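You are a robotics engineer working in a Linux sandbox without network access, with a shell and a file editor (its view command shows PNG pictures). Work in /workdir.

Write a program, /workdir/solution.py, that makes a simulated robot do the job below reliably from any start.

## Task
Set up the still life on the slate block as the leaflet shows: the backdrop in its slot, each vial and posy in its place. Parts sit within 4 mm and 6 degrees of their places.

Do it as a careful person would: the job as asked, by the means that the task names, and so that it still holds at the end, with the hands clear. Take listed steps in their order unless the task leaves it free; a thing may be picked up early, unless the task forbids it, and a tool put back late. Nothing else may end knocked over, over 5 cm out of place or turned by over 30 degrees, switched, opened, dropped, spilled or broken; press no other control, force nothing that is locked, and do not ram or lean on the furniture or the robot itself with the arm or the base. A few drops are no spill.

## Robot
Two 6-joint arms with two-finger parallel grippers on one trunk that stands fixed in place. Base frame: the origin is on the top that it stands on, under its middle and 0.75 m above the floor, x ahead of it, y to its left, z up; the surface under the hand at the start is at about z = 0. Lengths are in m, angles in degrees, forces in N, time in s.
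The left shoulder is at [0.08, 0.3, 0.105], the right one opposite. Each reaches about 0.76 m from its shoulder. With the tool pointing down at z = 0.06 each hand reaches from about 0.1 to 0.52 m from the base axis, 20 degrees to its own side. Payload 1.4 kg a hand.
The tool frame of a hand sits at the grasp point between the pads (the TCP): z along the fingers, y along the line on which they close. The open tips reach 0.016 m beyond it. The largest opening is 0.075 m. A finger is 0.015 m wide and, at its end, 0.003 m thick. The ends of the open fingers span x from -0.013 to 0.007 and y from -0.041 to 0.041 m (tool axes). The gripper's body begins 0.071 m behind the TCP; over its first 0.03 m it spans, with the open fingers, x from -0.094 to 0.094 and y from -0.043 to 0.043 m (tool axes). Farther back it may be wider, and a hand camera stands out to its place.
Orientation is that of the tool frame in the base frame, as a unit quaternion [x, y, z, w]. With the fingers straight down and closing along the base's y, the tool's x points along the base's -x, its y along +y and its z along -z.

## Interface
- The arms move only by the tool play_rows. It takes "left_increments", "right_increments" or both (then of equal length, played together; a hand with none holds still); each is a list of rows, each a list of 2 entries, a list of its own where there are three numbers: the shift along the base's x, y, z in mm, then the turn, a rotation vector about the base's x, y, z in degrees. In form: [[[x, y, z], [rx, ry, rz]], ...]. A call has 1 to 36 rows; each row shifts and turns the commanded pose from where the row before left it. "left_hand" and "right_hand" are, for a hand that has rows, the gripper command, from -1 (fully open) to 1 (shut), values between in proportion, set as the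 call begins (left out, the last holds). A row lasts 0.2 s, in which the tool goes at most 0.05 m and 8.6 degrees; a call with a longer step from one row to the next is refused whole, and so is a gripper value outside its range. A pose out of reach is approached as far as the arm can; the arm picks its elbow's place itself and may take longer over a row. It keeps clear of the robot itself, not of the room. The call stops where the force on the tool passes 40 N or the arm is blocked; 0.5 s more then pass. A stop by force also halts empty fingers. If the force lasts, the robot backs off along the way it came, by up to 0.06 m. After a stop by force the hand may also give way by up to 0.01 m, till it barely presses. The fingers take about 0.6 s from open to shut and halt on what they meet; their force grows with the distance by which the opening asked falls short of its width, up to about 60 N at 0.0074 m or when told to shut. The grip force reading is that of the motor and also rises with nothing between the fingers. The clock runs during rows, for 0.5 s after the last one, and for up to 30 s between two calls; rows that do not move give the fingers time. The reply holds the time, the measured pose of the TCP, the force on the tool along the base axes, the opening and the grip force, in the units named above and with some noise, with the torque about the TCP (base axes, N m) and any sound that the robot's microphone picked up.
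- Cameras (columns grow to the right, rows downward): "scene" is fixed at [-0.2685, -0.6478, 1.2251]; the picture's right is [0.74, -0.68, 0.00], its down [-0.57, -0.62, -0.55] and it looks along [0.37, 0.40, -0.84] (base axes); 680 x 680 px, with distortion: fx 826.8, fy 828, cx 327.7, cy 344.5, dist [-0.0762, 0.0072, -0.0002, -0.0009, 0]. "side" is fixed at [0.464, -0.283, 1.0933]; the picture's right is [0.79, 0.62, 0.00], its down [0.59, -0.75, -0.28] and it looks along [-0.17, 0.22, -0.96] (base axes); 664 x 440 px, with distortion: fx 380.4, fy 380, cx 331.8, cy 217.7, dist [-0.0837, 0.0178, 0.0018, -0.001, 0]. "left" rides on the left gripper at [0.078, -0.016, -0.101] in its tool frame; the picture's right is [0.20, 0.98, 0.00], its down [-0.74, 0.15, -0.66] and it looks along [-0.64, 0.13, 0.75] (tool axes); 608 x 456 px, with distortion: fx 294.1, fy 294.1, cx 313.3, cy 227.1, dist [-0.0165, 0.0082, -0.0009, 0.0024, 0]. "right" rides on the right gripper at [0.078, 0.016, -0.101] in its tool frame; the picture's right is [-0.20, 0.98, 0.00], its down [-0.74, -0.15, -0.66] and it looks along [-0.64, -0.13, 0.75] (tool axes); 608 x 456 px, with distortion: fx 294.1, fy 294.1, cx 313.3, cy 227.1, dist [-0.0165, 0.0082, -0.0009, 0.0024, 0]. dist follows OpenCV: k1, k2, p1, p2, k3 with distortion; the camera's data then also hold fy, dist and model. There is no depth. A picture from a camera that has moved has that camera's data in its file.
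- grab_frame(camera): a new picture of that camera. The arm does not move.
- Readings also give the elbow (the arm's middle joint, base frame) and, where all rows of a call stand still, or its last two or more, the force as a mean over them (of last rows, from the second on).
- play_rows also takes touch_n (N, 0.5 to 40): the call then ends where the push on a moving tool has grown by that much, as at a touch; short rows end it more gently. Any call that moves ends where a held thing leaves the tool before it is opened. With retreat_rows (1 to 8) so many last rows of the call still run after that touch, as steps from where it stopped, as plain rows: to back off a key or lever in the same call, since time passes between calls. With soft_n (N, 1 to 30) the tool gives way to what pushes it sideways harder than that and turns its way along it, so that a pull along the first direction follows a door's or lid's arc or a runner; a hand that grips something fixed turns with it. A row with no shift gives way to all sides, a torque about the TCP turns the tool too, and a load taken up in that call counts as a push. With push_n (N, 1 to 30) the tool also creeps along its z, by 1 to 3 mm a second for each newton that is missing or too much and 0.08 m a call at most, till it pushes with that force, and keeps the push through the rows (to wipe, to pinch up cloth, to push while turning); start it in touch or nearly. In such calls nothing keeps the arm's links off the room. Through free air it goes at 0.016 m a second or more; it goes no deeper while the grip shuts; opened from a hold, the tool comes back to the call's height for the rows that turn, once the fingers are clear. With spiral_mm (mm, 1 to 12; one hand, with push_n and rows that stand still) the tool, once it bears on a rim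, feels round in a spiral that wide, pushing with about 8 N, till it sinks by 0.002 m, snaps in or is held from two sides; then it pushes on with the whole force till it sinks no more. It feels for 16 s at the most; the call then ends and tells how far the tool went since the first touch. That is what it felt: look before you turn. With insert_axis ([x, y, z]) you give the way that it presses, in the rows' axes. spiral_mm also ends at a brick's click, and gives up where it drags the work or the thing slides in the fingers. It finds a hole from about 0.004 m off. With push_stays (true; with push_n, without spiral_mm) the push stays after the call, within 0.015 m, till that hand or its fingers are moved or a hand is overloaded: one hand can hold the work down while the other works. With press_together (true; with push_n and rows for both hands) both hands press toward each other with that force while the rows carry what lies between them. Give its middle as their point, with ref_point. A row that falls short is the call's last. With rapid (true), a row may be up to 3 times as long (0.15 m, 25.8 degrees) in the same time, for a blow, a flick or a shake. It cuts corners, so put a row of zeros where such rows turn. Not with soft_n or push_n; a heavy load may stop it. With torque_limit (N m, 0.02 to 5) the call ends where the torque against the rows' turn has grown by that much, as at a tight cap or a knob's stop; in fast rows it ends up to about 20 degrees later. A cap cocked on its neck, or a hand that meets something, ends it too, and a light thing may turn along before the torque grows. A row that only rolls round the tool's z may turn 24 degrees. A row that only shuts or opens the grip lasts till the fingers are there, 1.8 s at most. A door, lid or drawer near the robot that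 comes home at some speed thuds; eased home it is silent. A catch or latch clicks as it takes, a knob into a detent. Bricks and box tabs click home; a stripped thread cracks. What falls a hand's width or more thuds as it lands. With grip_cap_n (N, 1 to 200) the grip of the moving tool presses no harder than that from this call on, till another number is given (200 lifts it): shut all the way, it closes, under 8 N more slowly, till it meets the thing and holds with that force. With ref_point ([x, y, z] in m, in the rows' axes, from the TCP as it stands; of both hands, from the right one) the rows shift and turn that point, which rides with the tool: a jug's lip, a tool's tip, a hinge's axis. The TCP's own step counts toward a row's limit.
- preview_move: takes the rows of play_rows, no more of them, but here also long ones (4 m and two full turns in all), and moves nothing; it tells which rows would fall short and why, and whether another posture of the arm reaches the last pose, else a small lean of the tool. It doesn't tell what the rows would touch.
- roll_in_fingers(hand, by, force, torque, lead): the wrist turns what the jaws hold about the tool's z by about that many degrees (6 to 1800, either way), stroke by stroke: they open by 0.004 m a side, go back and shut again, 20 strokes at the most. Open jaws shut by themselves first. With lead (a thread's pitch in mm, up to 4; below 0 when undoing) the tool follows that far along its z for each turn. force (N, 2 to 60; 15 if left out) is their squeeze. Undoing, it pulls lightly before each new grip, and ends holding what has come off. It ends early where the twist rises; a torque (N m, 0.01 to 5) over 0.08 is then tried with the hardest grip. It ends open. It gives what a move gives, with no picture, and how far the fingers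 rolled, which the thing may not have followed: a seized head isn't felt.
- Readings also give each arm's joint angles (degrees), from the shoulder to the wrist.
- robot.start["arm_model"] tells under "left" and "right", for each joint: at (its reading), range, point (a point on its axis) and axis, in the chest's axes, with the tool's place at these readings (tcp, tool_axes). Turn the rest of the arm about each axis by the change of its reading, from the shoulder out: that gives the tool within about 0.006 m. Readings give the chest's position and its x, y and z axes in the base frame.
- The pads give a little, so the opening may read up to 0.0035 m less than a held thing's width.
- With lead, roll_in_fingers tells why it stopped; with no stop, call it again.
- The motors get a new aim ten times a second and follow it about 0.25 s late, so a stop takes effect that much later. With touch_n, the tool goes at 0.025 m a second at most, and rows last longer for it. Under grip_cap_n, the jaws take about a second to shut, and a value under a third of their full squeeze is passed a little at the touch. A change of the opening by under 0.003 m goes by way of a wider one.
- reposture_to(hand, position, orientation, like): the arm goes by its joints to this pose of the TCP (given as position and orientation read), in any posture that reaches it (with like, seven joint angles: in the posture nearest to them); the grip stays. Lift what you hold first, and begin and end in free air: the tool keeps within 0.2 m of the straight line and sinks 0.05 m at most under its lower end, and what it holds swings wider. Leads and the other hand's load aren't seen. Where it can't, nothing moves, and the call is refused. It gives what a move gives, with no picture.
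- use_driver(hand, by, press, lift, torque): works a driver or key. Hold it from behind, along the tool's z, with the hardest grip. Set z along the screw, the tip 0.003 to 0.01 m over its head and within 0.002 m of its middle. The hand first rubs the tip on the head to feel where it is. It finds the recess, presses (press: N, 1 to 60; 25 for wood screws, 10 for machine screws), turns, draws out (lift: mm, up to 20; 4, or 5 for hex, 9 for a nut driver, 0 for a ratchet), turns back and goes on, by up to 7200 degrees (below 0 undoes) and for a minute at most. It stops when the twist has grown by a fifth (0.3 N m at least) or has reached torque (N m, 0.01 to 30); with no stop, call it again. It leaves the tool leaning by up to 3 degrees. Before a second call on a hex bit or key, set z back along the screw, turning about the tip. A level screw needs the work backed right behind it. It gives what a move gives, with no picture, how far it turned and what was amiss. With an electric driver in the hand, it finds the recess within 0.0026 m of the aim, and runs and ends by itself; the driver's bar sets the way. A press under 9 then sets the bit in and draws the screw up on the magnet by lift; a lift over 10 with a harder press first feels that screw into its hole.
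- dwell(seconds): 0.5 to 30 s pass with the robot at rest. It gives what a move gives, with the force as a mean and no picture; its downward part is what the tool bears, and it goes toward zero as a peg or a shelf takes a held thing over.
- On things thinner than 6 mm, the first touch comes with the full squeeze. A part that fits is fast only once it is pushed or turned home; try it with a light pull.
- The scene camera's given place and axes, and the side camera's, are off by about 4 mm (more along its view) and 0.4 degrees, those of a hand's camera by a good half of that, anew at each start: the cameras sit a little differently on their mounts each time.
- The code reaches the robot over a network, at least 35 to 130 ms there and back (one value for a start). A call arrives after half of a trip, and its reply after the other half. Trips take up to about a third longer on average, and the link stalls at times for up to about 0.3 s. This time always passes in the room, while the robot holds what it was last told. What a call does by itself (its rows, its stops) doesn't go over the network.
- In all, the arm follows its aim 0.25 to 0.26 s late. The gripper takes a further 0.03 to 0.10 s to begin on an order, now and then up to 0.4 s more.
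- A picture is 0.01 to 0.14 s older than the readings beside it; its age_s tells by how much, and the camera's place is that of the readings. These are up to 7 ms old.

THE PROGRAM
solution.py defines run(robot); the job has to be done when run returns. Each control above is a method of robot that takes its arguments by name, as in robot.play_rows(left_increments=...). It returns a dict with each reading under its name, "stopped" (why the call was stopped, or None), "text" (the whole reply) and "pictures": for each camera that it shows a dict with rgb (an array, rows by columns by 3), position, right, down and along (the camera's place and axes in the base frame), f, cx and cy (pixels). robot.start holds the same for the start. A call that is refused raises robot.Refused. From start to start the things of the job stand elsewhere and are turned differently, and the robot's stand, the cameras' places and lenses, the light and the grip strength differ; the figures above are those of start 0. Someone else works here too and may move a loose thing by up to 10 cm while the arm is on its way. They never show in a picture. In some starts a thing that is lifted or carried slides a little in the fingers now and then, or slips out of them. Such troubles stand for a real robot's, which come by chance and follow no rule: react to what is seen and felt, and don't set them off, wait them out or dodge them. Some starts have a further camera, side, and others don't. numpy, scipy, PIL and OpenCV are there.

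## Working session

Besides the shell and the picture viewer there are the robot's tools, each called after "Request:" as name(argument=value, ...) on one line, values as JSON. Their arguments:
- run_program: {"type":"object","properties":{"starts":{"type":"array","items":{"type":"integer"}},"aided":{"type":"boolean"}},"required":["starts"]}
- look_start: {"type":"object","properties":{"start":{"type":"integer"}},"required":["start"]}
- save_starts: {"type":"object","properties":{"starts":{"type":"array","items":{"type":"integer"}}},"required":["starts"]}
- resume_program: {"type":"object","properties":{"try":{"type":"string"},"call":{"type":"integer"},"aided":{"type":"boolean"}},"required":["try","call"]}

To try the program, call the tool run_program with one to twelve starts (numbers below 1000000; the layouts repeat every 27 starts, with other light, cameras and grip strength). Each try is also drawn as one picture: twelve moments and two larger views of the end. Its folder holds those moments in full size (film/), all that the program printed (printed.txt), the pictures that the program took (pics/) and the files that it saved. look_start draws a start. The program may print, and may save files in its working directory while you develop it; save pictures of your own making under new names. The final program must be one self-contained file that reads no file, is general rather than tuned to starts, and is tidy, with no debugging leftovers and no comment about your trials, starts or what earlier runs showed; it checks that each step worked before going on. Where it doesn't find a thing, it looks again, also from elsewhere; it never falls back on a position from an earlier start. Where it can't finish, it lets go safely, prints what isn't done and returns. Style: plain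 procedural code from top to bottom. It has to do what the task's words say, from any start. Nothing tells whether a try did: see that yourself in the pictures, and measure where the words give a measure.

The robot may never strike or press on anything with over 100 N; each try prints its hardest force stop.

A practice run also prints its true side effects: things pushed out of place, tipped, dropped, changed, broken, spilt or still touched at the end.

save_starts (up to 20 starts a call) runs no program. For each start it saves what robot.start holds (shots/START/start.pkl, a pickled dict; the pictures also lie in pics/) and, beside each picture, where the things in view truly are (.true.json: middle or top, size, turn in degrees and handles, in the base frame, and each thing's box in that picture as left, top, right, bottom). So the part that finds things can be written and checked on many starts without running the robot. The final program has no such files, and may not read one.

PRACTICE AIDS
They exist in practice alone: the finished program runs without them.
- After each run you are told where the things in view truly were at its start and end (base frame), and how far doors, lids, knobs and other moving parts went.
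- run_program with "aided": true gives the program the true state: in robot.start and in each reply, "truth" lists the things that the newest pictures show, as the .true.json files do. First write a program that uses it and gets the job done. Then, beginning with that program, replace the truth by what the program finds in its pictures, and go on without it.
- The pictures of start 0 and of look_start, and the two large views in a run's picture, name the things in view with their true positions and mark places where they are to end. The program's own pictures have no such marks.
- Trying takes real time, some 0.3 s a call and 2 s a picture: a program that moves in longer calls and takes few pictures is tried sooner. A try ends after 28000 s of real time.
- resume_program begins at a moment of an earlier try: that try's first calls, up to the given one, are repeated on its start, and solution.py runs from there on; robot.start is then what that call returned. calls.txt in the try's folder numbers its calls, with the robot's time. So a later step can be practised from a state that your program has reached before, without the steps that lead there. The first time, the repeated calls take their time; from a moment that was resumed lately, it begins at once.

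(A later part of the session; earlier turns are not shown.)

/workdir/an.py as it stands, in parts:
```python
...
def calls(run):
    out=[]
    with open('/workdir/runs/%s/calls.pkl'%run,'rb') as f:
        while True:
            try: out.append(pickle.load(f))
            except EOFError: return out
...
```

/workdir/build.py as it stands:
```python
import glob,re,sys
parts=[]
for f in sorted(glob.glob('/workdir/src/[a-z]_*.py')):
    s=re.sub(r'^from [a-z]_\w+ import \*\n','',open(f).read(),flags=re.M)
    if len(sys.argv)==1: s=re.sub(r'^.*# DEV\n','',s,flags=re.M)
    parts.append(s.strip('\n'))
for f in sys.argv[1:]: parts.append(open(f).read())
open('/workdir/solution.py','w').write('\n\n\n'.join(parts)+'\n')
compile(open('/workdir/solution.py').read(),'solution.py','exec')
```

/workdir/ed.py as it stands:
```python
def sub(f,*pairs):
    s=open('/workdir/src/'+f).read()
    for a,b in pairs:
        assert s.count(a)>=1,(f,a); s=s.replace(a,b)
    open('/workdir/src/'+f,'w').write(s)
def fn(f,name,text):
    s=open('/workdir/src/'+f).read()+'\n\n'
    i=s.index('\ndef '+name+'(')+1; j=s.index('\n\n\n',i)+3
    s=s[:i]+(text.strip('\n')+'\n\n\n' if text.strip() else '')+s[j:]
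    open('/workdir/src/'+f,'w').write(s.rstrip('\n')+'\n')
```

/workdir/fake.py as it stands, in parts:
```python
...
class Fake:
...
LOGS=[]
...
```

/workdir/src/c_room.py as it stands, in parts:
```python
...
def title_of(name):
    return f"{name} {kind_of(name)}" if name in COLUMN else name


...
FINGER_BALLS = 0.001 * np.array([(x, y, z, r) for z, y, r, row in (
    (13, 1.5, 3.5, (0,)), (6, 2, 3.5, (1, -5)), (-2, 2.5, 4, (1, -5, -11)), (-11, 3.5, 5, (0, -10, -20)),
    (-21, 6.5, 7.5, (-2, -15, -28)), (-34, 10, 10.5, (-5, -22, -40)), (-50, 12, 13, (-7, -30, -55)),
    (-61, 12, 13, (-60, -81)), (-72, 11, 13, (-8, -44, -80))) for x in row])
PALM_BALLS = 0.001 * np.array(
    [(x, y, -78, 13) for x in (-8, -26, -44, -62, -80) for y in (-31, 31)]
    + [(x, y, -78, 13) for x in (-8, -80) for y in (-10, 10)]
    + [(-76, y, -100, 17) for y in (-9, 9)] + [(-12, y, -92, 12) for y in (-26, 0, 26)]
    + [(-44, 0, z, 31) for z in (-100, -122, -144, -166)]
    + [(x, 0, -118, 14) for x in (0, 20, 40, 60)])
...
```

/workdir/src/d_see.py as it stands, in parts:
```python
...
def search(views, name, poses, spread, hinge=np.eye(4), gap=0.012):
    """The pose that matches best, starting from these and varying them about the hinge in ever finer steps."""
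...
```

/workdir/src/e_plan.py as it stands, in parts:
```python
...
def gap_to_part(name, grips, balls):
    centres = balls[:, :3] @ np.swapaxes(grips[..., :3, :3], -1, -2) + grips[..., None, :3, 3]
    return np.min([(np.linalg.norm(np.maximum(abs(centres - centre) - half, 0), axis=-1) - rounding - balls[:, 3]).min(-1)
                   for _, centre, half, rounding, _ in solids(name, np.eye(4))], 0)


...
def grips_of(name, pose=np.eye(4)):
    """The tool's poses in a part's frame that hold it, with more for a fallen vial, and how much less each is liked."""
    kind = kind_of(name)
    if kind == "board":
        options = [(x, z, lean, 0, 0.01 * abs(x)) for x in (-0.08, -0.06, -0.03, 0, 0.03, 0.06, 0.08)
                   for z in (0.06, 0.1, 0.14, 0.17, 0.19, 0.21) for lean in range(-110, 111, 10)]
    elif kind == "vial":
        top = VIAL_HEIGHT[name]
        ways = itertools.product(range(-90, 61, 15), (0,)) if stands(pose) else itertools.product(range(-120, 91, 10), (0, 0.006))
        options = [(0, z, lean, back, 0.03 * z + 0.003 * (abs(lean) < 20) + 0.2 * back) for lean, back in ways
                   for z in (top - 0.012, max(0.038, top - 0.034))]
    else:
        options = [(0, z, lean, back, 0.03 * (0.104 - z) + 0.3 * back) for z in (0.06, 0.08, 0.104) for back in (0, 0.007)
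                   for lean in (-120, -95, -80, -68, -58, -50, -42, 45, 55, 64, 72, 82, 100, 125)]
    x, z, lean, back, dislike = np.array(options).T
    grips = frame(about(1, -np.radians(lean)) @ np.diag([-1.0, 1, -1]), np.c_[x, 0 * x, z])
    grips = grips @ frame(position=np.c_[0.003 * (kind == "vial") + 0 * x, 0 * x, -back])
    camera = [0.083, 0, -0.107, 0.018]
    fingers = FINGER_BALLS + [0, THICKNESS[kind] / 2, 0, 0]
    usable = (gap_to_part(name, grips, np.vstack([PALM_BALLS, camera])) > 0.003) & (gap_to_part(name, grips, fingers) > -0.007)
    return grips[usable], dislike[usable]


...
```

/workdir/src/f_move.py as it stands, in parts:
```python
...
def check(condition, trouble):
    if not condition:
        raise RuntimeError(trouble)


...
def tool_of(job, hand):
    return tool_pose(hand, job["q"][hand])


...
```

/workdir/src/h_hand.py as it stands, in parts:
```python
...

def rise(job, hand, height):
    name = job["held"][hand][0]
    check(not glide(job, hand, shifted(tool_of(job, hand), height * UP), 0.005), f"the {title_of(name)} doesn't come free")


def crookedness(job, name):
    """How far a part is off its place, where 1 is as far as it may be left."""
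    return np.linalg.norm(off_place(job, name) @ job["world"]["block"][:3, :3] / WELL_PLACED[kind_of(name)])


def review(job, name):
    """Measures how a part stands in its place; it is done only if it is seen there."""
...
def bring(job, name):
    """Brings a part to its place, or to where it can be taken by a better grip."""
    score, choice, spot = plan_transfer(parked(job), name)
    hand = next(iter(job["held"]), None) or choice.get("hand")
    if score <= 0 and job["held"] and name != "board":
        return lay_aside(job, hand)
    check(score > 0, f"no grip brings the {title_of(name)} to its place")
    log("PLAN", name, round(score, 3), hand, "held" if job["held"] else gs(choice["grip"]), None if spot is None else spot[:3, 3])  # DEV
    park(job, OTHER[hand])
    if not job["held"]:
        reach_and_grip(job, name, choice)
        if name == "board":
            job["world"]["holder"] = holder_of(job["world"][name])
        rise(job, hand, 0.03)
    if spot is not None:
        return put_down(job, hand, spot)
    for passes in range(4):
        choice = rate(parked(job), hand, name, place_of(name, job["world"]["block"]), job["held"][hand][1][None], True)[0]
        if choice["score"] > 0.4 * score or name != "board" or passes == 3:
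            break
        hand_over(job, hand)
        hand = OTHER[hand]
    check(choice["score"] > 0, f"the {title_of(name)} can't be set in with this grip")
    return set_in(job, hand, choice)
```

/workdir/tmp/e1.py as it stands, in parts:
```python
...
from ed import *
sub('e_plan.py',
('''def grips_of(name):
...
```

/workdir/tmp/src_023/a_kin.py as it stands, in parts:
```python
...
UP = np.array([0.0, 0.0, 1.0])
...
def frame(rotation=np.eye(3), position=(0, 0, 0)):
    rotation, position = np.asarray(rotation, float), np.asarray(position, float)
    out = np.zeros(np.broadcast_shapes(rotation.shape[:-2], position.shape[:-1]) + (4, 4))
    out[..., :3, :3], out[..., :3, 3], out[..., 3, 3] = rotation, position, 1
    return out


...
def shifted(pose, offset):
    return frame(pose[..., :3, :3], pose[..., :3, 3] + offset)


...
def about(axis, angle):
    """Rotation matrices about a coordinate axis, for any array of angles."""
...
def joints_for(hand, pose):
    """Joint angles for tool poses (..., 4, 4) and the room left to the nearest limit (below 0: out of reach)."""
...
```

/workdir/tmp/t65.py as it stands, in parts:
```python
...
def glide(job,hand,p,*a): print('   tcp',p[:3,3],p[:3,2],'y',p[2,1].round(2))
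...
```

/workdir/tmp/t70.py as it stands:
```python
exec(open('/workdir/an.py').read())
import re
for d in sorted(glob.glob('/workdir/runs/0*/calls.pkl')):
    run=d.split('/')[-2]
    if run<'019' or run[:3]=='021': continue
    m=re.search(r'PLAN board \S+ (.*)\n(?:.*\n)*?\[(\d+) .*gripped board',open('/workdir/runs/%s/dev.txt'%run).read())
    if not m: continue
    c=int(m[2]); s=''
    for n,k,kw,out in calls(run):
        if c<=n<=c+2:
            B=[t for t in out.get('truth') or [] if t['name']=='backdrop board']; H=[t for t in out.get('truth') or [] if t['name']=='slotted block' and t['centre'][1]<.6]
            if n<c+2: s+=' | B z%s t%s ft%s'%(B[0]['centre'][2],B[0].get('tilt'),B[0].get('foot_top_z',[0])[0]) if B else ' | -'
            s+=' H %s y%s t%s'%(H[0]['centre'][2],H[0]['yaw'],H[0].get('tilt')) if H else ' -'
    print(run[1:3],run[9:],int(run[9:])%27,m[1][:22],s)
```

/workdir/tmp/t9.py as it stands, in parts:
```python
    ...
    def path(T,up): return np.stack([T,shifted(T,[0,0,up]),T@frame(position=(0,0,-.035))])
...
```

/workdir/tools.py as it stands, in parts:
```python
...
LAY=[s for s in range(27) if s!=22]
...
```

```bash
cd /workdir && python tmp/t70.py 2>&1 | cut -c1-170 | tail -32; cat fake.py | head -70
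```

```text
19 37 10 right (-80,140,50) Non  | B z0.116 t1 ft0.006 H 0.013 y-101.0 t0 | B z0.14 t1 ft0.029 H 0.013 y-101.0 t0 H 0.013 y-101.0 t0
19 39 12 left (0,210,30) None  | B z0.116 t1 ft0.006 H 0.013 y-35.0 t0 | B z0.145 t1 ft0.035 H 0.013 y-35.0 t0 H 0.013 y-35.0 t0
19 40 13 left (0,210,50) None  | B z0.116 t1 ft0.006 H 0.013 y-66.0 t0 | B z0.144 t1 ft0.033 H 0.013 y-67.0 t0 H 0.013 y-67.0 t0
19 42 15 right (-30,170,100) No  | B z0.116 t0 ft0.006 H 0.013 y-106.0 t0 | B z0.126 t2 ft0.013 H 0.013 y-106.0 t0 H 0.013 y-114.0 t0
19 43 16 right (-30,140,90) Non  | B z0.116 t0 ft0.006 H 0.013 y-85.0 t0 | B z0.136 t1 ft0.025 H 0.013 y-85.0 t0 H 0.013 y-86.0 t0
19 44 17 left (0,210,50) None  | B z0.116 t1 ft0.006 H 0.013 y-6.0 t0 | B z0.145 t1 ft0.035 H 0.013 y-6.0 t0 H 0.013 y-6.0 t0
20 29 2 left (0,170,40) None  | B z0.116 t1 ft0.006 H 0.013 y-11.0 t0 | B z0.136 t2 ft0.024 H 0.013 y-12.0 t0 H 0.013 y-17.0 t0
20 43 16 right (-30,190,90) Non  | B z0.116 t0 ft0.006 H 0.013 y-85.0 t0 | B z0.134 t1 ft0.023 H 0.013 y-85.0 t0 H 0.013 y-86.0 t0
20 45 18 left (-80,100,60) None  | B z0.116 t1 ft0.006 H 0.013 y-126.0 t0 | B z0.126 t9 ft0.003 H 0.013 y-126.0 t0 -
20 46 19 right (-60,210,100) No  | B z0.116 t1 ft0.006 H 0.013 y-82.0 t0 | B z0.132 t1 ft0.021 H 0.013 y-82.0 t0 H 0.013 y-82.0 t0
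20 47 20 left (80,210,30) None  | B z0.116 t1 ft0.006 H 0.013 y-36.0 t0 | B z0.145 t1 ft0.034 H 0.013 y-36.0 t0 H 0.013 y-36.0 t0
20 48 21 left (0,190,40) None  | B z0.116 t1 ft0.006 H 0.013 y-12.0 t0 | B z0.143 t1 ft0.032 H 0.013 y-12.0 t0 H 0.013 y-12.0 t0
20 50 23 left (0,210,70) None  | B z0.116 t1 ft0.006 H 0.013 y-64.0 t0 | B z0.142 t1 ft0.032 H 0.013 y-64.0 t0 H 0.013 y-64.0 t0
20 56 2 left (0,210,50) None  | B z0.116 t1 ft0.006 H 0.013 y-12.0 t0 | B z0.143 t1 ft0.032 H 0.013 y-12.0 t0 H 0.013 y-12.0 t0
23 109 1 left (0,170,40) None  | B z0.116 t1 ft0.006 H 0.013 y-43.0 t0 | B z0.136 t2 ft0.022 H 0.013 y-43.0 t0 H 0.013 y-43.0 t0
23 113 5 left (0,190,50) None  | B z0.116 t1 ft0.006 H 0.013 y-37.0 t0 | B z0.144 t2 ft0.033 H 0.013 y-37.0 t0 H 0.013 y-37.0 t0
23 114 6 left (0,170,30) None  | B z0.116 t1 ft0.006 H 0.013 y-48.0 t0 | B z0.145 t1 ft0.034 H 0.013 y-48.0 t0 H 0.013 y-48.0 t0
23 120 12 left (60,190,30) None  | B z0.116 t1 ft0.006 H 0.013 y-35.0 t0 | B z0.146 t1 ft0.036 H 0.013 y-35.0 t0 H 0.013 y-35.0 t0
23 123 15 right (-30,170,100) No  | B z0.116 t1 ft0.006 H 0.013 y-106.0 t0 | B z0.127 t2 ft0.014 H 0.013 y-106.0 t0 H 0.013 y-119.0 t0
23 126 18 left (-80,100,60) None  | B z0.116 t1 ft0.006 H 0.013 y-126.0 t0 | B z0.146 t1 ft0.036 H 0.013 y-126.0 t0 -
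23 133 25 left (0,210,50) None  | B z0.116 t1 ft0.006 H 0.013 y-35.0 t0 | B z0.143 t2 ft0.032 H 0.013 y-35.0 t0 H 0.013 y-35.0 t0
23 70 16 right (-30,170,90) Non  | B z0.116 t2 ft0.006 H 0.013 y-83.0 t0 | B z0.136 t1 ft0.025 H 0.013 y-83.0 t0 H 0.013 y-83.0 t0
23 83 2 left (0,170,40) None  | B z0.116 t1 ft0.006 H 0.013 y-11.0 t0 | B z0.136 t2 ft0.023 H 0.013 y-12.0 t0 H 0.013 y-15.0 t0
24 114 6 left (0,210,40) None  | B z0.116 t1 ft0.006 H 0.013 y-48.0 t0 | B z0.144 t1 ft0.034 H 0.013 y-48.0 t0 H 0.013 y-48.0 t0
24 120 12 left (60,210,30) None  | B z0.116 t1 ft0.006 H 0.013 y-35.0 t0 | B z0.144 t1 ft0.034 H 0.013 y-35.0 t0 H 0.013 y-35.0 t0
24 123 15 right (-30,170,100) No  | B z0.116 t1 ft0.006 H 0.013 y-106.0 t0 | B z0.129 t2 ft0.016 H 0.013 y-106.0 t0 H 0.013 y-121.0 t0
24 127 19 right (-30,190,90) Non  | B z0.116 t1 ft0.006 H 0.013 y-82.0 t0 | B z0.138 t1 ft0.028 H 0.013 y-82.0 t0 H 0.013 y-82.0 t0
24 131 23 left (0,210,70) None  | B z0.116 t1 ft0.006 H 0.013 y-64.0 t0 | B z0.142 t1 ft0.032 H 0.013 y-64.0 t0 H 0.013 y-64.0 t0
24 133 25 left (-30,210,40) None  | B z0.116 t1 ft0.006 H 0.013 y-35.0 t0 | B z0.143 t1 ft0.032 H 0.013 y-35.0 t0 H 0.013 y-35.0 t0
24 140 5 left (0,190,50) None  | B z0.116 t1 ft0.006 H 0.013 y-37.0 t0 | B z0.142 t1 ft0.032 H 0.013 y-37.0 t0 H 0.013 y-37.0 t0
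24 146 11 right (-30,190,100) No  | B z0.116 t1 ft0.006 H 0.013 y-109.0 t0 | B z0.133 t1 ft0.022 H 0.013 y-109.0 t0 H 0.013 y-109.0 t0
24 80 26 left (80,100,-49) None  | B z0.117 t2 ft0.007 H 0.013 y-50.0 t0 | B z0.142 t2 ft0.032 H 0.013 y-50.0 t0 H 0.013 y-50.0 t0
# kinematic stand-in with oracle sight: catches crashes and planning failures
import sys,os; sys.path[:0]=['/workdir']
from tools import load,full_world,LAY
exec(compile(open('/workdir/solution.py').read(),'/workdir/solution.py','exec'))
os.makedirs('/workdir/tmp/dry',exist_ok=True); os.chdir('/workdir/tmp/dry')
class Fake:
    Refused=KeyError
    def __init__(s,n):
        s.start=load(n); s.r={k:v for k,v in s.start.items() if k!='pictures'}; s.W=full_world(n); s.r['stopped']=None; s.r['text']=''; s.pics=0; s.worst=1
        s.T={h:frame(Rotation.from_quat(s.r[h+'_orientation']).as_matrix(),s.r[h+'_position']) for h in HANDS}; s.q={h:motor_angles(h,s.T[h]) for h in HANDS}
    def dwell(s,**kw): return dict(s.r)
    def play_rows(s,**kw):
        for h in HANDS:
            rows=kw.get(h+'_increments',[]); assert len(rows)<=36
            for d,r in rows:
                assert np.linalg.norm(d)<50 and np.linalg.norm(r)<8.6
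                s.T[h]=frame(turn(np.radians(r))@s.T[h][:3,:3],s.T[h][:3,3]+np.array(d)/1000); s.r['clock']+=.2
                q=motor_angles(h,s.T[h]); t=weight_torques(h,q); D=STICTION+STICTION_UNDER_LOAD*abs(t); q=q+SAG*t; s.q[h]=np.clip(s.q[h],q-.85*D,q+.85*D)
            if h+'_hand' in kw: s.r[h+'_width']=(1-kw[h+'_hand'])*.0375 or THICKNESS[kind_of(CUR[0])]-.001
            T=motor_pose(h,s.q[h]); s.r[h+'_position']=T[:3,3]; s.r[h+'_orientation']=Rotation.from_matrix(T[:3,:3]).as_quat()
        s.r['clock']+=.6; return dict(s.r)
STIFFNESS=STIFFNESS*30
CUR=[None]; Wrap=lambda r:r
def save(*a): pass
LOGS=[]
def log(*a): LOGS.append(a)
def take_view(job,name,*a): job['robot'].pics+=1; job['views']=job['views'][-9:]+[dict(name=name,number=job['robot'].pics)]
def follow_bystanders(job): pass
def find_lost(job,views):
    for n in lost_things(job): expect(job,n,job['robot'].W[n])
    return True
def doubt_at(job,name,point): return np.diag([1,.5,.2])*RANDOM.choice((.0009,.003))**2
def find_all(job):
    for n,P in job['robot'].W.items():
        if n in THINGS: expect(job,n,P)
        else: job['world'][n]=P
    return True
def sight(job,v,n): return 1
def adjust(job): pass
def search(v,n,p,*a,**k): return p[0],1
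_rg=reach_and_grip
def reach_and_grip(job,name,*a): CUR[0]=name; return _rg(job,name,*a)
_fw=find_way
def find_way(*a):
    t=time.time(); w=_fw(*a)
    if time.time()-t>2 or w is None: print('   slow way %.1fs'%(time.time()-t),CUR,w is not None,sys._getframe(2).f_code.co_name,clearance(a[0],np.array(a[1:3]),*a[3:6])*1000)
    return w
for s in (LAY[int(sys.argv[1])::2] if len(sys.argv)==2 else map(int,sys.argv[2:])):
    f=Fake(s); t=time.time(); LOGS.clear(); import io,contextlib; o=io.StringIO()
    with contextlib.redirect_stdout(o): run(f)
    print(o.getvalue().strip().split('\n')[-1][:40],o.getvalue().count('slow'),end=' '); print(s,'clock %d pics %d cpu %d plans %d'%(f.r['clock'],f.pics,time.time()-t,sum(a[0]=='PLAN' for a in LOGS)),{str(a[1:]) for a in LOGS if a[0]=='TROUBLE'},'MB',resource.getrusage(0).ru_maxrss//1024,flush=True)
    if sys.argv[1]=='v': [print(*a) for a in LOGS]
```

```bash
cd /workdir && cat > tmp/t71.py <<'E'
exec(open('/workdir/an.py').read())
import re
for run in ['024_start123','024_start146','023_start83','020_start45','024_start120']:
    if not os.path.exists('runs/'+run): print('no',run); continue
    m=re.search(r'PLAN board \S+ (\w+) (.*)\n(?:.*\n)*?\[(\d+) .*gripped board',open('/workdir/runs/%s/dev.txt'%run).read())
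    c=int(m[3]); h=m[1]; print(run,h,m[2])
    for n,k,kw,out in calls(run):
        if c<=n<=c+2:
            r=np.array(kw.get(h+'_increments',[[[0,0,0],[0,0,0]]]))
            B=[t for t in out.get('truth') or [] if t['name']=='backdrop board']
            print('  ',n,len(r),'cum z',r[:,0,2].cumsum()[:12].round(0),'pos',np.array(out[h+'_position'])*1000,'F',out[h+'_contact_force'],B[0]['centre'] if B else '',out['stopped'])
E
ls runs | tail -3; python tmp/t71.py
```

```text
024_start140
024_start146
024_start80
no 024_start123
no 024_start146
no 023_start83
no 020_start45
no 024_start120
```

```bash
cd /workdir && sed -i "s#os.path.exists('runs/'+run)#os.path.exists('/workdir/runs/'+run)#" tmp/t71.py; python tmp/t71.py
```

```text
024_start123 right (-30,170,100) None
   80 4 cum z [0. 0. 0. 0.] pos [439.  332.4 187.5] F [0.5, -0.5, 0.5] [0.447, 0.369, 0.116] None
   81 9 cum z [29. 33. 37. 41. 46. 50. 54. 54. 31.] pos [439.4 333.1 202. ] F [0.2, 0.1, -2.1] [0.446, 0.368, 0.129] None
   82 19 cum z [ 5. 12. 20. 27. 33. 39. 44. 47. 50. 51. 51. 51.] pos [318.4 158.5 278.1] F [1.1, 1.7, -0.8] [0.343, 0.17, 0.208] None
024_start146 right (-30,190,100) None
   71 4 cum z [0. 0. 0. 0.] pos [452.3 103.3 206.4] F [-1.2, -0.8, 0.6] [0.469, 0.136, 0.116] None
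   72 8 cum z [20. 26. 30. 36. 41. 46. 46. 32.] pos [452.5 103.8 225.1] F [0.6, -0.7, -1.7] [0.468, 0.135, 0.133] None
   73 16 cum z [ 15.  35.  59.  81. 102. 121. 137. 152. 164. 175. 183. 188.] pos [240.7 -35.  420.7] F [0.8, -0.2, -1.5] [0.278, -0.026, 0.326] None
023_start83 left (0,170,40) None
   81 4 cum z [0. 0. 0. 0.] pos [287.4 137.6 191. ] F [-1.4, 1.5, 4.1] [0.292, 0.145, 0.116] None
   82 8 cum z [11. 16. 21. 26. 31. 36. 36. 35.] pos [287.  139.7 211.6] F [-0.3, 0.7, -1.0] [0.289, 0.148, 0.136] None
   83 14 cum z [ 2. 11. 20. 29. 38. 45. 55. 64. 70. 74. 76. 77.] pos [ 192.5 -113.9  292.1] F [0.7, -0.6, -0.4] [0.203, -0.105, 0.211] None
020_start45 left (-80,100,60) None
   74 4 cum z [0. 0. 0. 0.] pos [502.8 135.7 114.5] F [-0.4, 0.9, 0.6] [0.553, 0.207, 0.116] None
   75 8 cum z [ 9. 12. 14. 15. 19. 24. 24. 30.] pos [502.9 136.2 144. ] F [-0.9, 0.8, -0.5] [0.553, 0.206, 0.126] None
   76 30 cum z [ 22.  40.  63.  86. 111. 135. 160. 186. 212. 238. 265. 291.] pos [456.1  75.6 549.9] F [-0.3, -1.2, 1.6] [0.539, 0.081, 0.548] None
024_start120 left (60,210,30) None
   74 4 cum z [0. 0. 0. 0.] pos [290.2  59.8 217.9] F [-0.5, -0.1, 0.9] [0.242, 0.098, 0.116] None
   75 8 cum z [ 4.  9. 14. 18. 23. 28. 28. 30.] pos [291.3  60.3 245.9] F [-0.7, 1.0, -2.6] [0.242, 0.098, 0.144] None
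   76 17 cum z [  6.  20.  30.  41.  52.  64.  76.  88. 102. 115. 129. 143.] pos [398.9 138.7 403. ] F [0.6, 0.1, 2.6] [0.389, 0.066, 0.309] None
```

```bash
cd /workdir && cp -r src tmp/src_025 && cat ed.py && python - <<'E'
from ed import *
fn('src/h_hand.py','rise','''def rise(job, hand, height):
    """Lifts a held part straight up, aiming higher for as long as the arm stays short and can reach farther."""
    name, goal = job["held"][hand][0], shifted(tool_of(job, hand), height * UP)
    aim = goal
    for _ in range(3):
        check(not glide(job, hand, aim, 0.005), f"the {title_of(name)} doesn't come free")
        short = goal[2, 3] - tool_of(job, hand)[2, 3]
        aim = shifted(aim, short * UP)
        if short < 0.005 or joints_for(hand, aim)[1] < 0:
            break
''')
sub('src/h_hand.py',('''        rise(job, hand, 0.03)
''','''        roomy = joints_for(hand, shifted(tool_of(job, hand), 0.045 * UP))[1] > 0
        rise(job, hand, 0.045 if name == "board" and roomy else 0.03)
'''))
E
grep -n "def rise" -A12 src/h_hand.py
```

```text
def sub(f,*pairs):
    s=open('/workdir/src/'+f).read()
    for a,b in pairs:
        assert s.count(a)>=1,(f,a); s=s.replace(a,b)
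    open('/workdir/src/'+f,'w').write(s)
def fn(f,name,text):
    s=open('/workdir/src/'+f).read()+'\n\n'
    i=s.index('\ndef '+name+'(')+1; j=s.index('\n\n\n',i)+3
    s=s[:i]+(text.strip('\n')+'\n\n\n' if text.strip() else '')+s[j:]
    open('/workdir/src/'+f,'w').write(s.rstrip('\n')+'\n')
371:def rise(job, hand, height):
372-    name = job["held"][hand][0]
373-    check(not glide(job, hand, shifted(tool_of(job, hand), height * UP), 0.005), f"the {title_of(name)} doesn't come free")
374-
375-
376-def crookedness(job, name):
377-    """How far a part is off its place, where 1 is as far as it may be left."""
378-    return np.linalg.norm(off_place(job, name) @ job["world"]["block"][:3, :3] / WELL_PLACED[kind_of(name)])
379-
380-
381-def review(job, name):
382-    """Measures how a part stands in its place; it is done only if it is seen there."""
383-    job["done"].discard(name)Traceback (most recent call last):
  File "<stdin>", line 2, in <module>
  File "/workdir/ed.py", line 7, in fn
    s=open('/workdir/src/'+f).read()+'\n\n'
      ~~~~^^^^^^^^^^^^^^^^^^^
FileNotFoundError: [Errno 2] No such file or directory: '/workdir/src/src/h_hand.py'
```

```bash
cd /workdir && python - <<'E'
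from ed import *
fn('h_hand.py','rise','''def rise(job, hand, height):
    """Lifts a held part straight up, aiming higher for as long as the arm stays short and can reach farther."""
    name, goal = job["held"][hand][0], shifted(tool_of(job, hand), height * UP)
    aim = goal
    for _ in range(3):
        check(not glide(job, hand, aim, 0.005), f"the {title_of(name)} doesn't come free")
        short = goal[2, 3] - tool_of(job, hand)[2, 3]
        aim = shifted(aim, short * UP)
        if short < 0.005 or joints_for(hand, aim)[1] < 0:
            break
''')
sub('h_hand.py',('''        rise(job, hand, 0.03)
''','''        reachable = joints_for(hand, shifted(tool_of(job, hand), 0.045 * UP))[1] > 0
        rise(job, hand, 0.045 if name == "board" and reachable else 0.03)
'''))
E
grep -n "def rise" -A12 src/h_hand.py
# posy grips used and how deep they were
grep -h "PLAN \(pink\|teal\|yellow\)" runs/02[034]*/dev.txt runs/019*/dev.txt | awk '{print $7,$8}' | sort | uniq -c | sort -rn | head -30; grep -h "gripped \(pink\|teal\|yellow\)" runs/02[034]*/dev.txt runs/019*/dev.txt | sed 's/.*width //' | awk '{print $1}' | sort -n | awk '{a[NR]=$1} END{print a[1],a[int(NR*.05)],a[int(NR*.25)],a[int(NR/2)],a[int(NR*.75)],a[NR],NR}'
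```

```text
371:def rise(job, hand, height):
372-    """Lifts a held part straight up, aiming higher for as long as the arm stays short and can reach farther."""
373-    name, goal = job["held"][hand][0], shifted(tool_of(job, hand), height * UP)
374-    aim = goal
375-    for _ in range(3):
376-        check(not glide(job, hand, aim, 0.005), f"the {title_of(name)} doesn't come free")
377-        short = goal[2, 3] - tool_of(job, hand)[2, 3]
378-        aim = shifted(aim, short * UP)
379-        if short < 0.005 or joints_for(hand, aim)[1] < 0:
380-            break
381-
382-
383-def crookedness(job, name):
     44 left held
     42 right held
     34 right (-5,99,125)
     27 right (-6,104,82)
     19 right (5,107,-58)
     17 right (-6,102,100)
     12 left (4,109,-42)
     10 right (6,106,-68)
      9 left (6,106,-68)
      9 left (5,107,-58)
      6 right (4,109,-42)
      6 left (5,108,-50)
      5 right (-6,82,72)
      5 right (-6,80,82)
      4 right (5,108,-50)
      4 left (-6,104,82)
      3 right (-6,62,72)
      3 right (-6,60,82)
      2 right (6,82,-68)
      2 right (6,105,-80)
      2 right (0,60,-68)
      2 right (-5,75,125)
      2 right (-5,55,125)
      2 left (6,82,-68)
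      1 right (5,83,-58)
      1 right (5,63,-58)
      1 right (0,80,82)
      1 right (0,104,-50)
      1 right (-6,58,100)
      1 left (6,103,-95)
0.0044 0.0048 0.0052 0.0054 0.0058 0.0109 185
```

```bash
cd /workdir && python - <<'E'
from ed import *
sub('e_plan.py',('''0.03 * (0.104 - z) + 0.3 * back) for z in (0.06, 0.08, 0.104) for back in (0, 0.007)''','''0.03 * (0.104 - z) + 0.3 * back) for z in (0.06, 0.08, 0.104) for back in (0.003, 0.007)'''))
E
python build.py dev.py && cat > tmp/t72.py <<'E'
import sys; sys.argv=['x','x']
exec(open('/workdir/fake.py').read().split("for s in (LAY")[0])
for name in ['pink']:
    for back in (0,0.002,0.003,0.004,0.005,0.007):
        ok=[]
        for lean in (-120, -95, -80, -68, -58, -50, -42, 45, 55, 64, 72, 82, 100, 125):
            g=frame(about(1,-np.radians(lean))@np.diag([-1.0,1,-1]),np.array([0,0,.104]))@frame(position=(0,0,-back))
            a=gap_to_part(name,g[None],np.vstack([PALM_BALLS,[0.083,0,-0.107,0.018]]))[0]; b=gap_to_part(name,g[None],FINGER_BALLS+[0,.0055,0,0])[0]
            ok.append('%d:%d/%d'%(lean,a*1e3,b*1e3))
        print(back,*ok)
E
python tmp/t72.py
```

```text
0 -120:9/-3 -95:50/-3 -80:46/-3 -68:27/-3 -58:14/-3 -50:5/-3 -42:0/-3 45:-16/-22 55:-11/-21 64:0/-17 72:11/-12 82:26/-5 100:51/-3 125:24/-3
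0.002 -120:11/-3 -95:52/-3 -80:48/-3 -68:29/-3 -58:16/-3 -50:7/-3 -42:1/-3 45:-15/-22 55:-9/-20 64:1/-16 72:13/-10 82:28/-4 100:53/-3 125:26/-3
0.003 -120:12/-3 -95:53/-3 -80:49/-3 -68:30/-3 -58:17/-3 -50:8/-3 -42:2/-3 45:-15/-22 55:-9/-20 64:2/-15 72:14/-9 82:29/-3 100:54/-3 125:27/-3
0.004 -120:13/-3 -95:54/-3 -80:50/-3 -68:31/-3 -58:18/-3 -50:9/-3 -42:3/-3 45:-14/-22 55:-8/-19 64:3/-14 72:15/-9 82:30/-3 100:55/-3 125:28/-3
0.005 -120:14/-3 -95:55/-3 -80:51/-3 -68:32/-3 -58:19/-3 -50:10/-3 -42:4/-3 45:-13/-22 55:-7/-19 64:4/-14 72:16/-8 82:31/-3 100:56/-3 125:29/-3
0.007 -120:16/-3 -95:57/-3 -80:53/-3 -68:34/-3 -58:21/-3 -50:12/-3 -42:6/-3 45:-12/-22 55:-5/-18 64:6/-12 72:18/-7 82:33/-3 100:58/-3 125:31/-3
```

```bash
cd /workdir && sed -i "s#    if sys.argv\[1\]=='v'#    if os.environ.get('G'): print('   G',[(a[1],float(a[2]),a[4]) for a in LOGS if a[0]=='PLAN' and a[1] in POSIES])\n    if sys.argv[1]=='v'#" fake.py && (G=1 OMP_NUM_THREADS=1 timeout 570 python fake.py 0 > tmp/f0.txt 2>&1 & G=1 OMP_NUM_THREADS=1 timeout 570 python fake.py 1 > tmp/f1.txt 2>&1; wait); cat tmp/f0.txt tmp/f1.txt | cut -c1-230
```

```text
The still life is set up. 0 0 clock 972 pics 274 cpu 25 plans 13 set() MB 114
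   G [('pink', 0.012, '(-6,104,82)'), ('pink', 0.012, '(4,109,-42)'), ('pink', 0.014, 'held'), ('teal', 0.012, '(6,103,-95)'), ('teal', 0.012, '(5,108,-50)'), ('teal', 0.014, 'held'), ('yellow', 0.013, '(-6,102,100)'), ('yellow', 
The still life is set up. 0 2 clock 870 pics 272 cpu 27 plans 13 set() MB 118
   G [('yellow', 0.013, '(-6,102,100)'), ('yellow', 0.012, '(5,108,-50)'), ('yellow', 0.014, 'held'), ('teal', 0.013, '(-5,99,125)'), ('teal', 0.012, '(5,107,-58)'), ('teal', 0.014, 'held'), ('pink', 0.012, '(-6,102,100)'), ('pink
The still life is set up. 0 4 clock 860 pics 269 cpu 27 plans 12 set() MB 175
   G [('pink', 0.012, '(-6,104,82)'), ('pink', 0.014, 'held'), ('teal', 0.012, '(-6,102,100)'), ('teal', 0.012, '(6,106,-68)'), ('teal', 0.014, 'held'), ('yellow', 0.015, '(-6,104,82)'), ('yellow', 0.014, 'held')]
The still life is set up. 0 6 clock 1004 pics 287 cpu 40 plans 13 set() MB 176
   G [('pink', 0.011, '(-5,75,125)'), ('pink', 0.012, '(5,108,-50)'), ('pink', 0.014, 'held'), ('teal', 0.007, '(-5,55,125)'), ('teal', 0.012, '(5,107,-58)'), ('teal', 0.014, 'held'), ('yellow', 0.012, '(-5,99,125)'), ('yellow', 0
The still life is set up. 0 8 clock 844 pics 255 cpu 25 plans 11 set() MB 176
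   G [('yellow', 0.017, '(-6,104,82)'), ('yellow', 0.014, 'held'), ('teal', 0.013, '(6,106,-68)'), ('teal', 0.014, 'held'), ('pink', 0.012, '(6,105,-80)'), ('pink', 0.013, '(4,109,-42)'), ('pink', 0.014, 'held')]
The still life is set up. 1 10 clock 929 pics 266 cpu 27 plans 11 {'(RuntimeError("the orange vial doesn\'t go into its place"), [\'work_on\', \'bring\', \'set_in\'], \'\')'} MB 176
   G [('yellow', 0.017, '(-6,104,82)'), ('yellow', 0.014, 'held'), ('teal', 0.013, '(-6,60,82)'), ('teal', 0.014, 'held'), ('pink', 0.017, '(-6,104,82)'), ('pink', 0.014, 'held')]
The still life is set up. 0 12 clock 931 pics 284 cpu 33 plans 13 set() MB 181
   G [('yellow', 0.012, '(-5,99,125)'), ('yellow', 0.011, '(-6,104,82)'), ('yellow', 0.014, 'held'), ('teal', 0.013, '(-5,99,125)'), ('pink', 0.012, '(-5,99,125)'), ('pink', 0.011, '(-6,104,82)'), ('pink', 0.014, 'held'), ('teal',
The still life is set up. 0 14 clock 847 pics 261 cpu 23 plans 11 set() MB 181
   G [('yellow', 0.017, '(-6,104,82)'), ('yellow', 0.014, 'held'), ('teal', 0.013, '(2,81,-58)'), ('teal', 0.014, 'held'), ('pink', 0.012, '(-5,99,125)'), ('pink', 0.011, '(-6,104,82)'), ('pink', 0.014, 'held')]
The still life is set up. 0 16 clock 856 pics 268 cpu 27 plans 13 set() MB 181
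   G [('yellow', 0.014, '(-5,99,125)'), ('pink', 0.013, '(-5,99,125)'), ('yellow', 0.012, '(4,109,-42)'), ('yellow', 0.014, 'held'), ('teal', 0.013, '(-5,99,125)'), ('teal', 0.012, '(5,107,-58)'), ('teal', 0.014, 'held'), ('pink',
The still life is set up. 0 18 clock 852 pics 243 cpu 24 plans 10 set() MB 181
   G [('yellow', 0.018, '(5,107,-58)'), ('yellow', 0.014, 'held'), ('teal', 0.014, '(2,105,-58)'), ('teal', 0.014, 'held'), ('pink', 0.018, '(5,107,-58)'), ('pink', 0.014, 'held')]
The still life is set up. 0 20 clock 921 pics 285 cpu 34 plans 13 set() MB 181
   G [('yellow', 0.012, '(-5,99,125)'), ('teal', 0.013, '(-5,99,125)'), ('pink', 0.013, '(-6,102,100)'), ('yellow', 0.011, '(-6,104,82)'), ('yellow', 0.014, 'held'), ('teal', 0.012, '(5,107,-58)'), ('teal', 0.014, 'held'), ('pink'
The still life is set up. 0 23 clock 817 pics 243 cpu 23 plans 11 set() MB 181
   G [('yellow', 0.017, '(-6,104,82)'), ('yellow', 0.014, 'held'), ('teal', 0.013, '(-6,102,100)'), ('pink', 0.018, '(-6,104,82)'), ('pink', 0.014, 'held'), ('teal', 0.012, '(5,107,-58)'), ('teal', 0.014, 'held')]
The still life is set up. 0 25 clock 827 pics 240 cpu 37 plans 11 set() MB 181
   G [('pink', 0.01, '(-6,80,82)'), ('pink', 0.014, 'held'), ('teal', 0.011, '(-5,99,125)'), ('teal', 0.011, '(5,108,-50)'), ('teal', 0.014, 'held'), ('yellow', 0.013, '(-2,60,82)'), ('yellow', 0.014, 'held')]
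The still life is set up. 0 1 clock 953 pics 293 cpu 48 plans 14 set() MB 114
   G [('yellow', 0.013, '(-5,99,125)'), ('yellow', 0.012, '(4,109,-42)'), ('yellow', 0.014, 'held'), ('teal', 0.011, '(-5,99,125)'), ('teal', 0.011, '(4,109,-42)'), ('teal', 0.013, 'held'), ('pink', 0.012, '(-5,99,125)'), ('pink',
The still life is set up. 0 3 clock 833 pics 264 cpu 32 plans 12 set() MB 118
   G [('yellow', 0.013, '(-6,80,82)'), ('yellow', 0.014, 'held'), ('teal', 0.012, '(-5,99,125)'), ('pink', 0.012, '(-5,99,125)'), ('pink', 0.011, '(-6,104,82)'), ('pink', 0.014, 'held'), ('teal', 0.011, '(6,106,-68)'), ('teal', 0.
The still life is set up. 2 5 clock 831 pics 248 cpu 31 plans 11 set() MB 119
   G [('yellow', 0.015, '(-6,104,82)'), ('yellow', 0.014, 'held'), ('teal', 0.012, '(-6,104,82)'), ('pink', 0.018, '(-6,104,82)'), ('pink', 0.014, 'held'), ('teal', 0.012, '(5,107,-58)'), ('teal', 0.014, 'held')]
The still life is set up. 0 7 clock 905 pics 271 cpu 36 plans 13 set() MB 120
   G [('yellow', 0.011, '(-5,99,125)'), ('yellow', 0.011, '(4,109,-42)'), ('yellow', 0.014, 'held'), ('teal', 0.012, '(-5,99,125)'), ('teal', 0.011, '(5,107,-58)'), ('teal', 0.014, 'held'), ('pink', 0.012, '(-6,102,100)'), ('pink'
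The still life is set up. 0 9 clock 909 pics 267 cpu 28 plans 12 set() MB 120
   G [('yellow', 0.018, '(-6,104,82)'), ('yellow', 0.014, 'held'), ('teal', 0.013, '(-6,102,100)'), ('pink', 0.012, '(-5,99,125)'), ('teal', 0.012, '(5,108,-50)'), ('teal', 0.014, 'held'), ('pink', 0.011, '(-6,104,82)'), ('pink', 
The still life is set up. 0 11 clock 860 pics 244 cpu 29 plans 10 set() MB 179
   G [('yellow', 0.018, '(6,106,-68)'), ('yellow', 0.014, 'held'), ('teal', 0.014, '(2,105,-58)'), ('teal', 0.014, 'held'), ('pink', 0.018, '(5,107,-58)'), ('pink', 0.014, 'held')]
The still life is set up. 0 13 clock 851 pics 261 cpu 22 plans 13 set() MB 179
   G [('yellow', 0.012, '(-5,99,125)'), ('yellow', 0.012, '(5,108,-50)'), ('yellow', 0.014, 'held'), ('teal', 0.013, '(-6,102,100)'), ('teal', 0.012, '(5,108,-50)'), ('teal', 0.014, 'held'), ('pink', 0.013, '(-5,99,125)'), ('pink'
The still life is set up. 6 15 clock 897 pics 262 cpu 50 plans 12 set() MB 179
   G [('yellow', 0.013, '(5,107,-58)'), ('pink', 0.009, '(-6,82,72)'), ('pink', 0.012, 'held'), ('teal', 0.011, '(5,107,-58)'), ('yellow', 0.012, '(5,108,-50)'), ('yellow', 0.014, 'held'), ('teal', 0.01, '(5,83,-58)'), ('teal', 0.
The still life is set up. 0 17 clock 841 pics 249 cpu 35 plans 11 set() MB 181
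   G [('yellow', 0.017, '(-6,104,82)'), ('yellow', 0.014, 'held'), ('teal', 0.012, '(-6,102,100)'), ('pink', 0.009, '(-6,62,72)'), ('pink', 0.013, 'held'), ('teal', 0.008, '(5,83,-58)'), ('teal', 0.011, 'held')]
The still life is set up. 0 19 clock 881 pics 280 cpu 28 plans 13 set() MB 181
   G [('yellow', 0.013, '(5,108,-50)'), ('pink', 0.012, '(5,107,-58)'), ('yellow', 0.012, '(5,108,-50)'), ('yellow', 0.014, 'held'), ('teal', 0.013, '(-5,99,125)'), ('teal', 0.012, '(5,108,-50)'), ('teal', 0.014, 'held'), ('pink',
The still life is set up. 0 21 clock 888 pics 269 cpu 36 plans 13 set() MB 181
   G [('teal', 0.013, '(-5,99,125)'), ('pink', 0.012, '(-5,99,125)'), ('pink', 0.011, '(-6,104,82)'), ('pink', 0.014, 'held'), ('teal', 0.012, '(6,106,-68)'), ('teal', 0.014, 'held'), ('yellow', 0.013, '(-6,102,100)'), ('yellow', 
The still life is set up. 0 24 clock 957 pics 284 cpu 50 plans 13 set() MB 181
   G [('teal', 0.009, '(-5,99,125)'), ('pink', 0.012, '(-5,99,125)'), ('teal', 0.009, '(2,105,-58)'), ('teal', 0.01, 'held'), ('yellow', 0.009, '(-6,102,100)'), ('pink', 0.011, '(-6,104,82)'), ('pink', 0.014, 'held'), ('yellow', 0
The still life is set up. 0 26 clock 1002 pics 294 cpu 25 plans 13 set() MB 181
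   G [('yellow', 0.013, '(4,109,-42)'), ('yellow', 0.012, '(5,107,-58)'), ('yellow', 0.014, 'held'), ('teal', 0.013, '(6,106,-68)'), ('teal', 0.012, '(5,107,-58)'), ('teal', 0.014, 'held'), ('pink', 0.013, '(5,108,-50)'), ('pink',
```

```bash
cd /workdir && grep -n "RANDOM =" src/*.py; cat > tmp/t73.py <<'E'
import sys; sys.argv=['x','x']
exec(open('/workdir/fake.py').read().split("for s in (LAY")[0])
import io,contextlib
for s in LAY[0::2][:6]:
    f=Fake(s); LOGS.clear()
    with contextlib.redirect_stdout(io.StringIO()): run(f)
for a in LOGS:
    if 'orange' in str(a) or a[0]=='TROUBLE': print(*[str(x)[:60] for x in a])
E
OMP_NUM_THREADS=1 python tmp/t73.py | cut -c1-220
```

```text
src/a_kin.py:11:RANDOM = np.random.default_rng(0)
PLAN orange 0.019 right (-1,73,60) None
  gripped orange change [-0. -0.  0.  0.  0.  0.] width 0.019 miss [ 0.3 -0.2  0.6  0.1 -0.1 -0. ]
    inspect orange 4 0.0009
    inspect orange 4 0.0009
  measured orange 4 in tool [0. 0. 0. 0. 0. 0.] sd [8.   1.   8.   0.69 5.73 0.69] firm true err None
OFFER orange 0 (8, 0) 1.0 [-1.4  0.3  5.1] [-0.7 -0.2 -1.9] [ 0.4  0.1 -3.6] [ 0.5 -1.7 -7.6] [-0.3 -2.3 -5.9] true off None
    inspect orange 4 0.003
    inspect orange 4 0.0009
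  measured orange 4 in tool [0. 0. 0. 0. 0. 0.] sd [8.   1.   8.   0.69 5.73 0.69] firm true err None
OFFER orange 0 (8, 0) -1.0 [-1.1  0.   5. ] [-1.7 -0.2 -1.8] [-0.8 -0.6 -3.7] [-1.6  0.8 -7.7] [-1.1  1.7 -6. ] true off None
    inspect orange 4 0.003
    inspect orange 5 0.003
  measured orange 6 in tool [0. 0. 0. 0. 0. 0.] sd [8.   1.   8.   0.69 5.73 0.69] firm true err None
OFFER orange 0 (8, 0) 1.0 [-1.2  0.1  5. ] [-1.3 -0.6 -1.8] [-0.1 -0.8 -3.5] [-1.6 -0.9 -7.7] [-2.3 -0.3 -5.9] true off None
TROUBLE the orange vial doesn't go into its place ['work_on', 'bring', 'set_in'] 
    inspect orange 4 0.003
    inspect orange 5 0.0009
    inspect orange 5 0.0009
    inspect orange 5 0.003
  measured orange 6 in tool [0. 0. 0. 0. 0. 0.] sd [8.   1.   8.   0.69 5.73 0.69] firm true err None
PLAN orange 0.014 right held None
    inspect orange 4 0.003
    inspect orange 4 0.0009
  measured orange 4 in tool [0. 0. 0. 0. 0. 0.] sd [8.   1.   8.   0.69 5.73 0.69] firm true err None
OFFER orange 0 (8, 0) 1.0 [-1.6  0.   5.2] [-0.7  0.2 -1.8] [ 0.3  0.5 -3.7] [ 1.3 -1.2 -7.7] [ 1.  -2.1 -5.9] true off None
    inspect orange 4 0.003
    inspect orange 4 0.003
  measured orange 4 in tool [0. 0. 0. 0. 0. 0.] sd [8.   1.   8.   0.69 5.73 0.69] firm true err None
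OFFER orange 0 (8, 0) 1.0 [-1.3  0.1  5. ] [-0.6 -0.  -1.8] [ 0.4  0.3 -3.7] [ 1.3 -1.4 -7.6] [ 0.8 -2.3 -5.8] true off None
    inspect orange 4 0.0009
    inspect orange 4 0.003
  measured orange 5 in tool [0. 0. 0. 0. 0. 0.] sd [8.   1.   8.   0.69 5.73 0.69] firm true err None
OFFER orange 1 (8, 0) -1.0 [-1.2 -0.   5.1] [-1.5  0.6 -1.8] [-0.9  0.4 -3.9] [ 0.3  1.7 -9.5] true off None
    inspect orange 4 0.003
    inspect orange 5 0.003
  wide orange [0. 0. 0. 0. 0. 0.] True
REVIEW orange 6 [0. 0. 0.] true None
END ('board', None) ('blue', None) ('orange', None) ('green', None) ('yellow', None) ('teal', None) ('pink', None)
```

```bash
cd /workdir && python build.py dev.py && df -h . | tail -1 && free -m | head -2
```

```text
/dev/vda        252G   27G   56G  33% /
               total        used        free      shared  buff/cache   available
Mem:            3984         417        3114          13         748        3567
```

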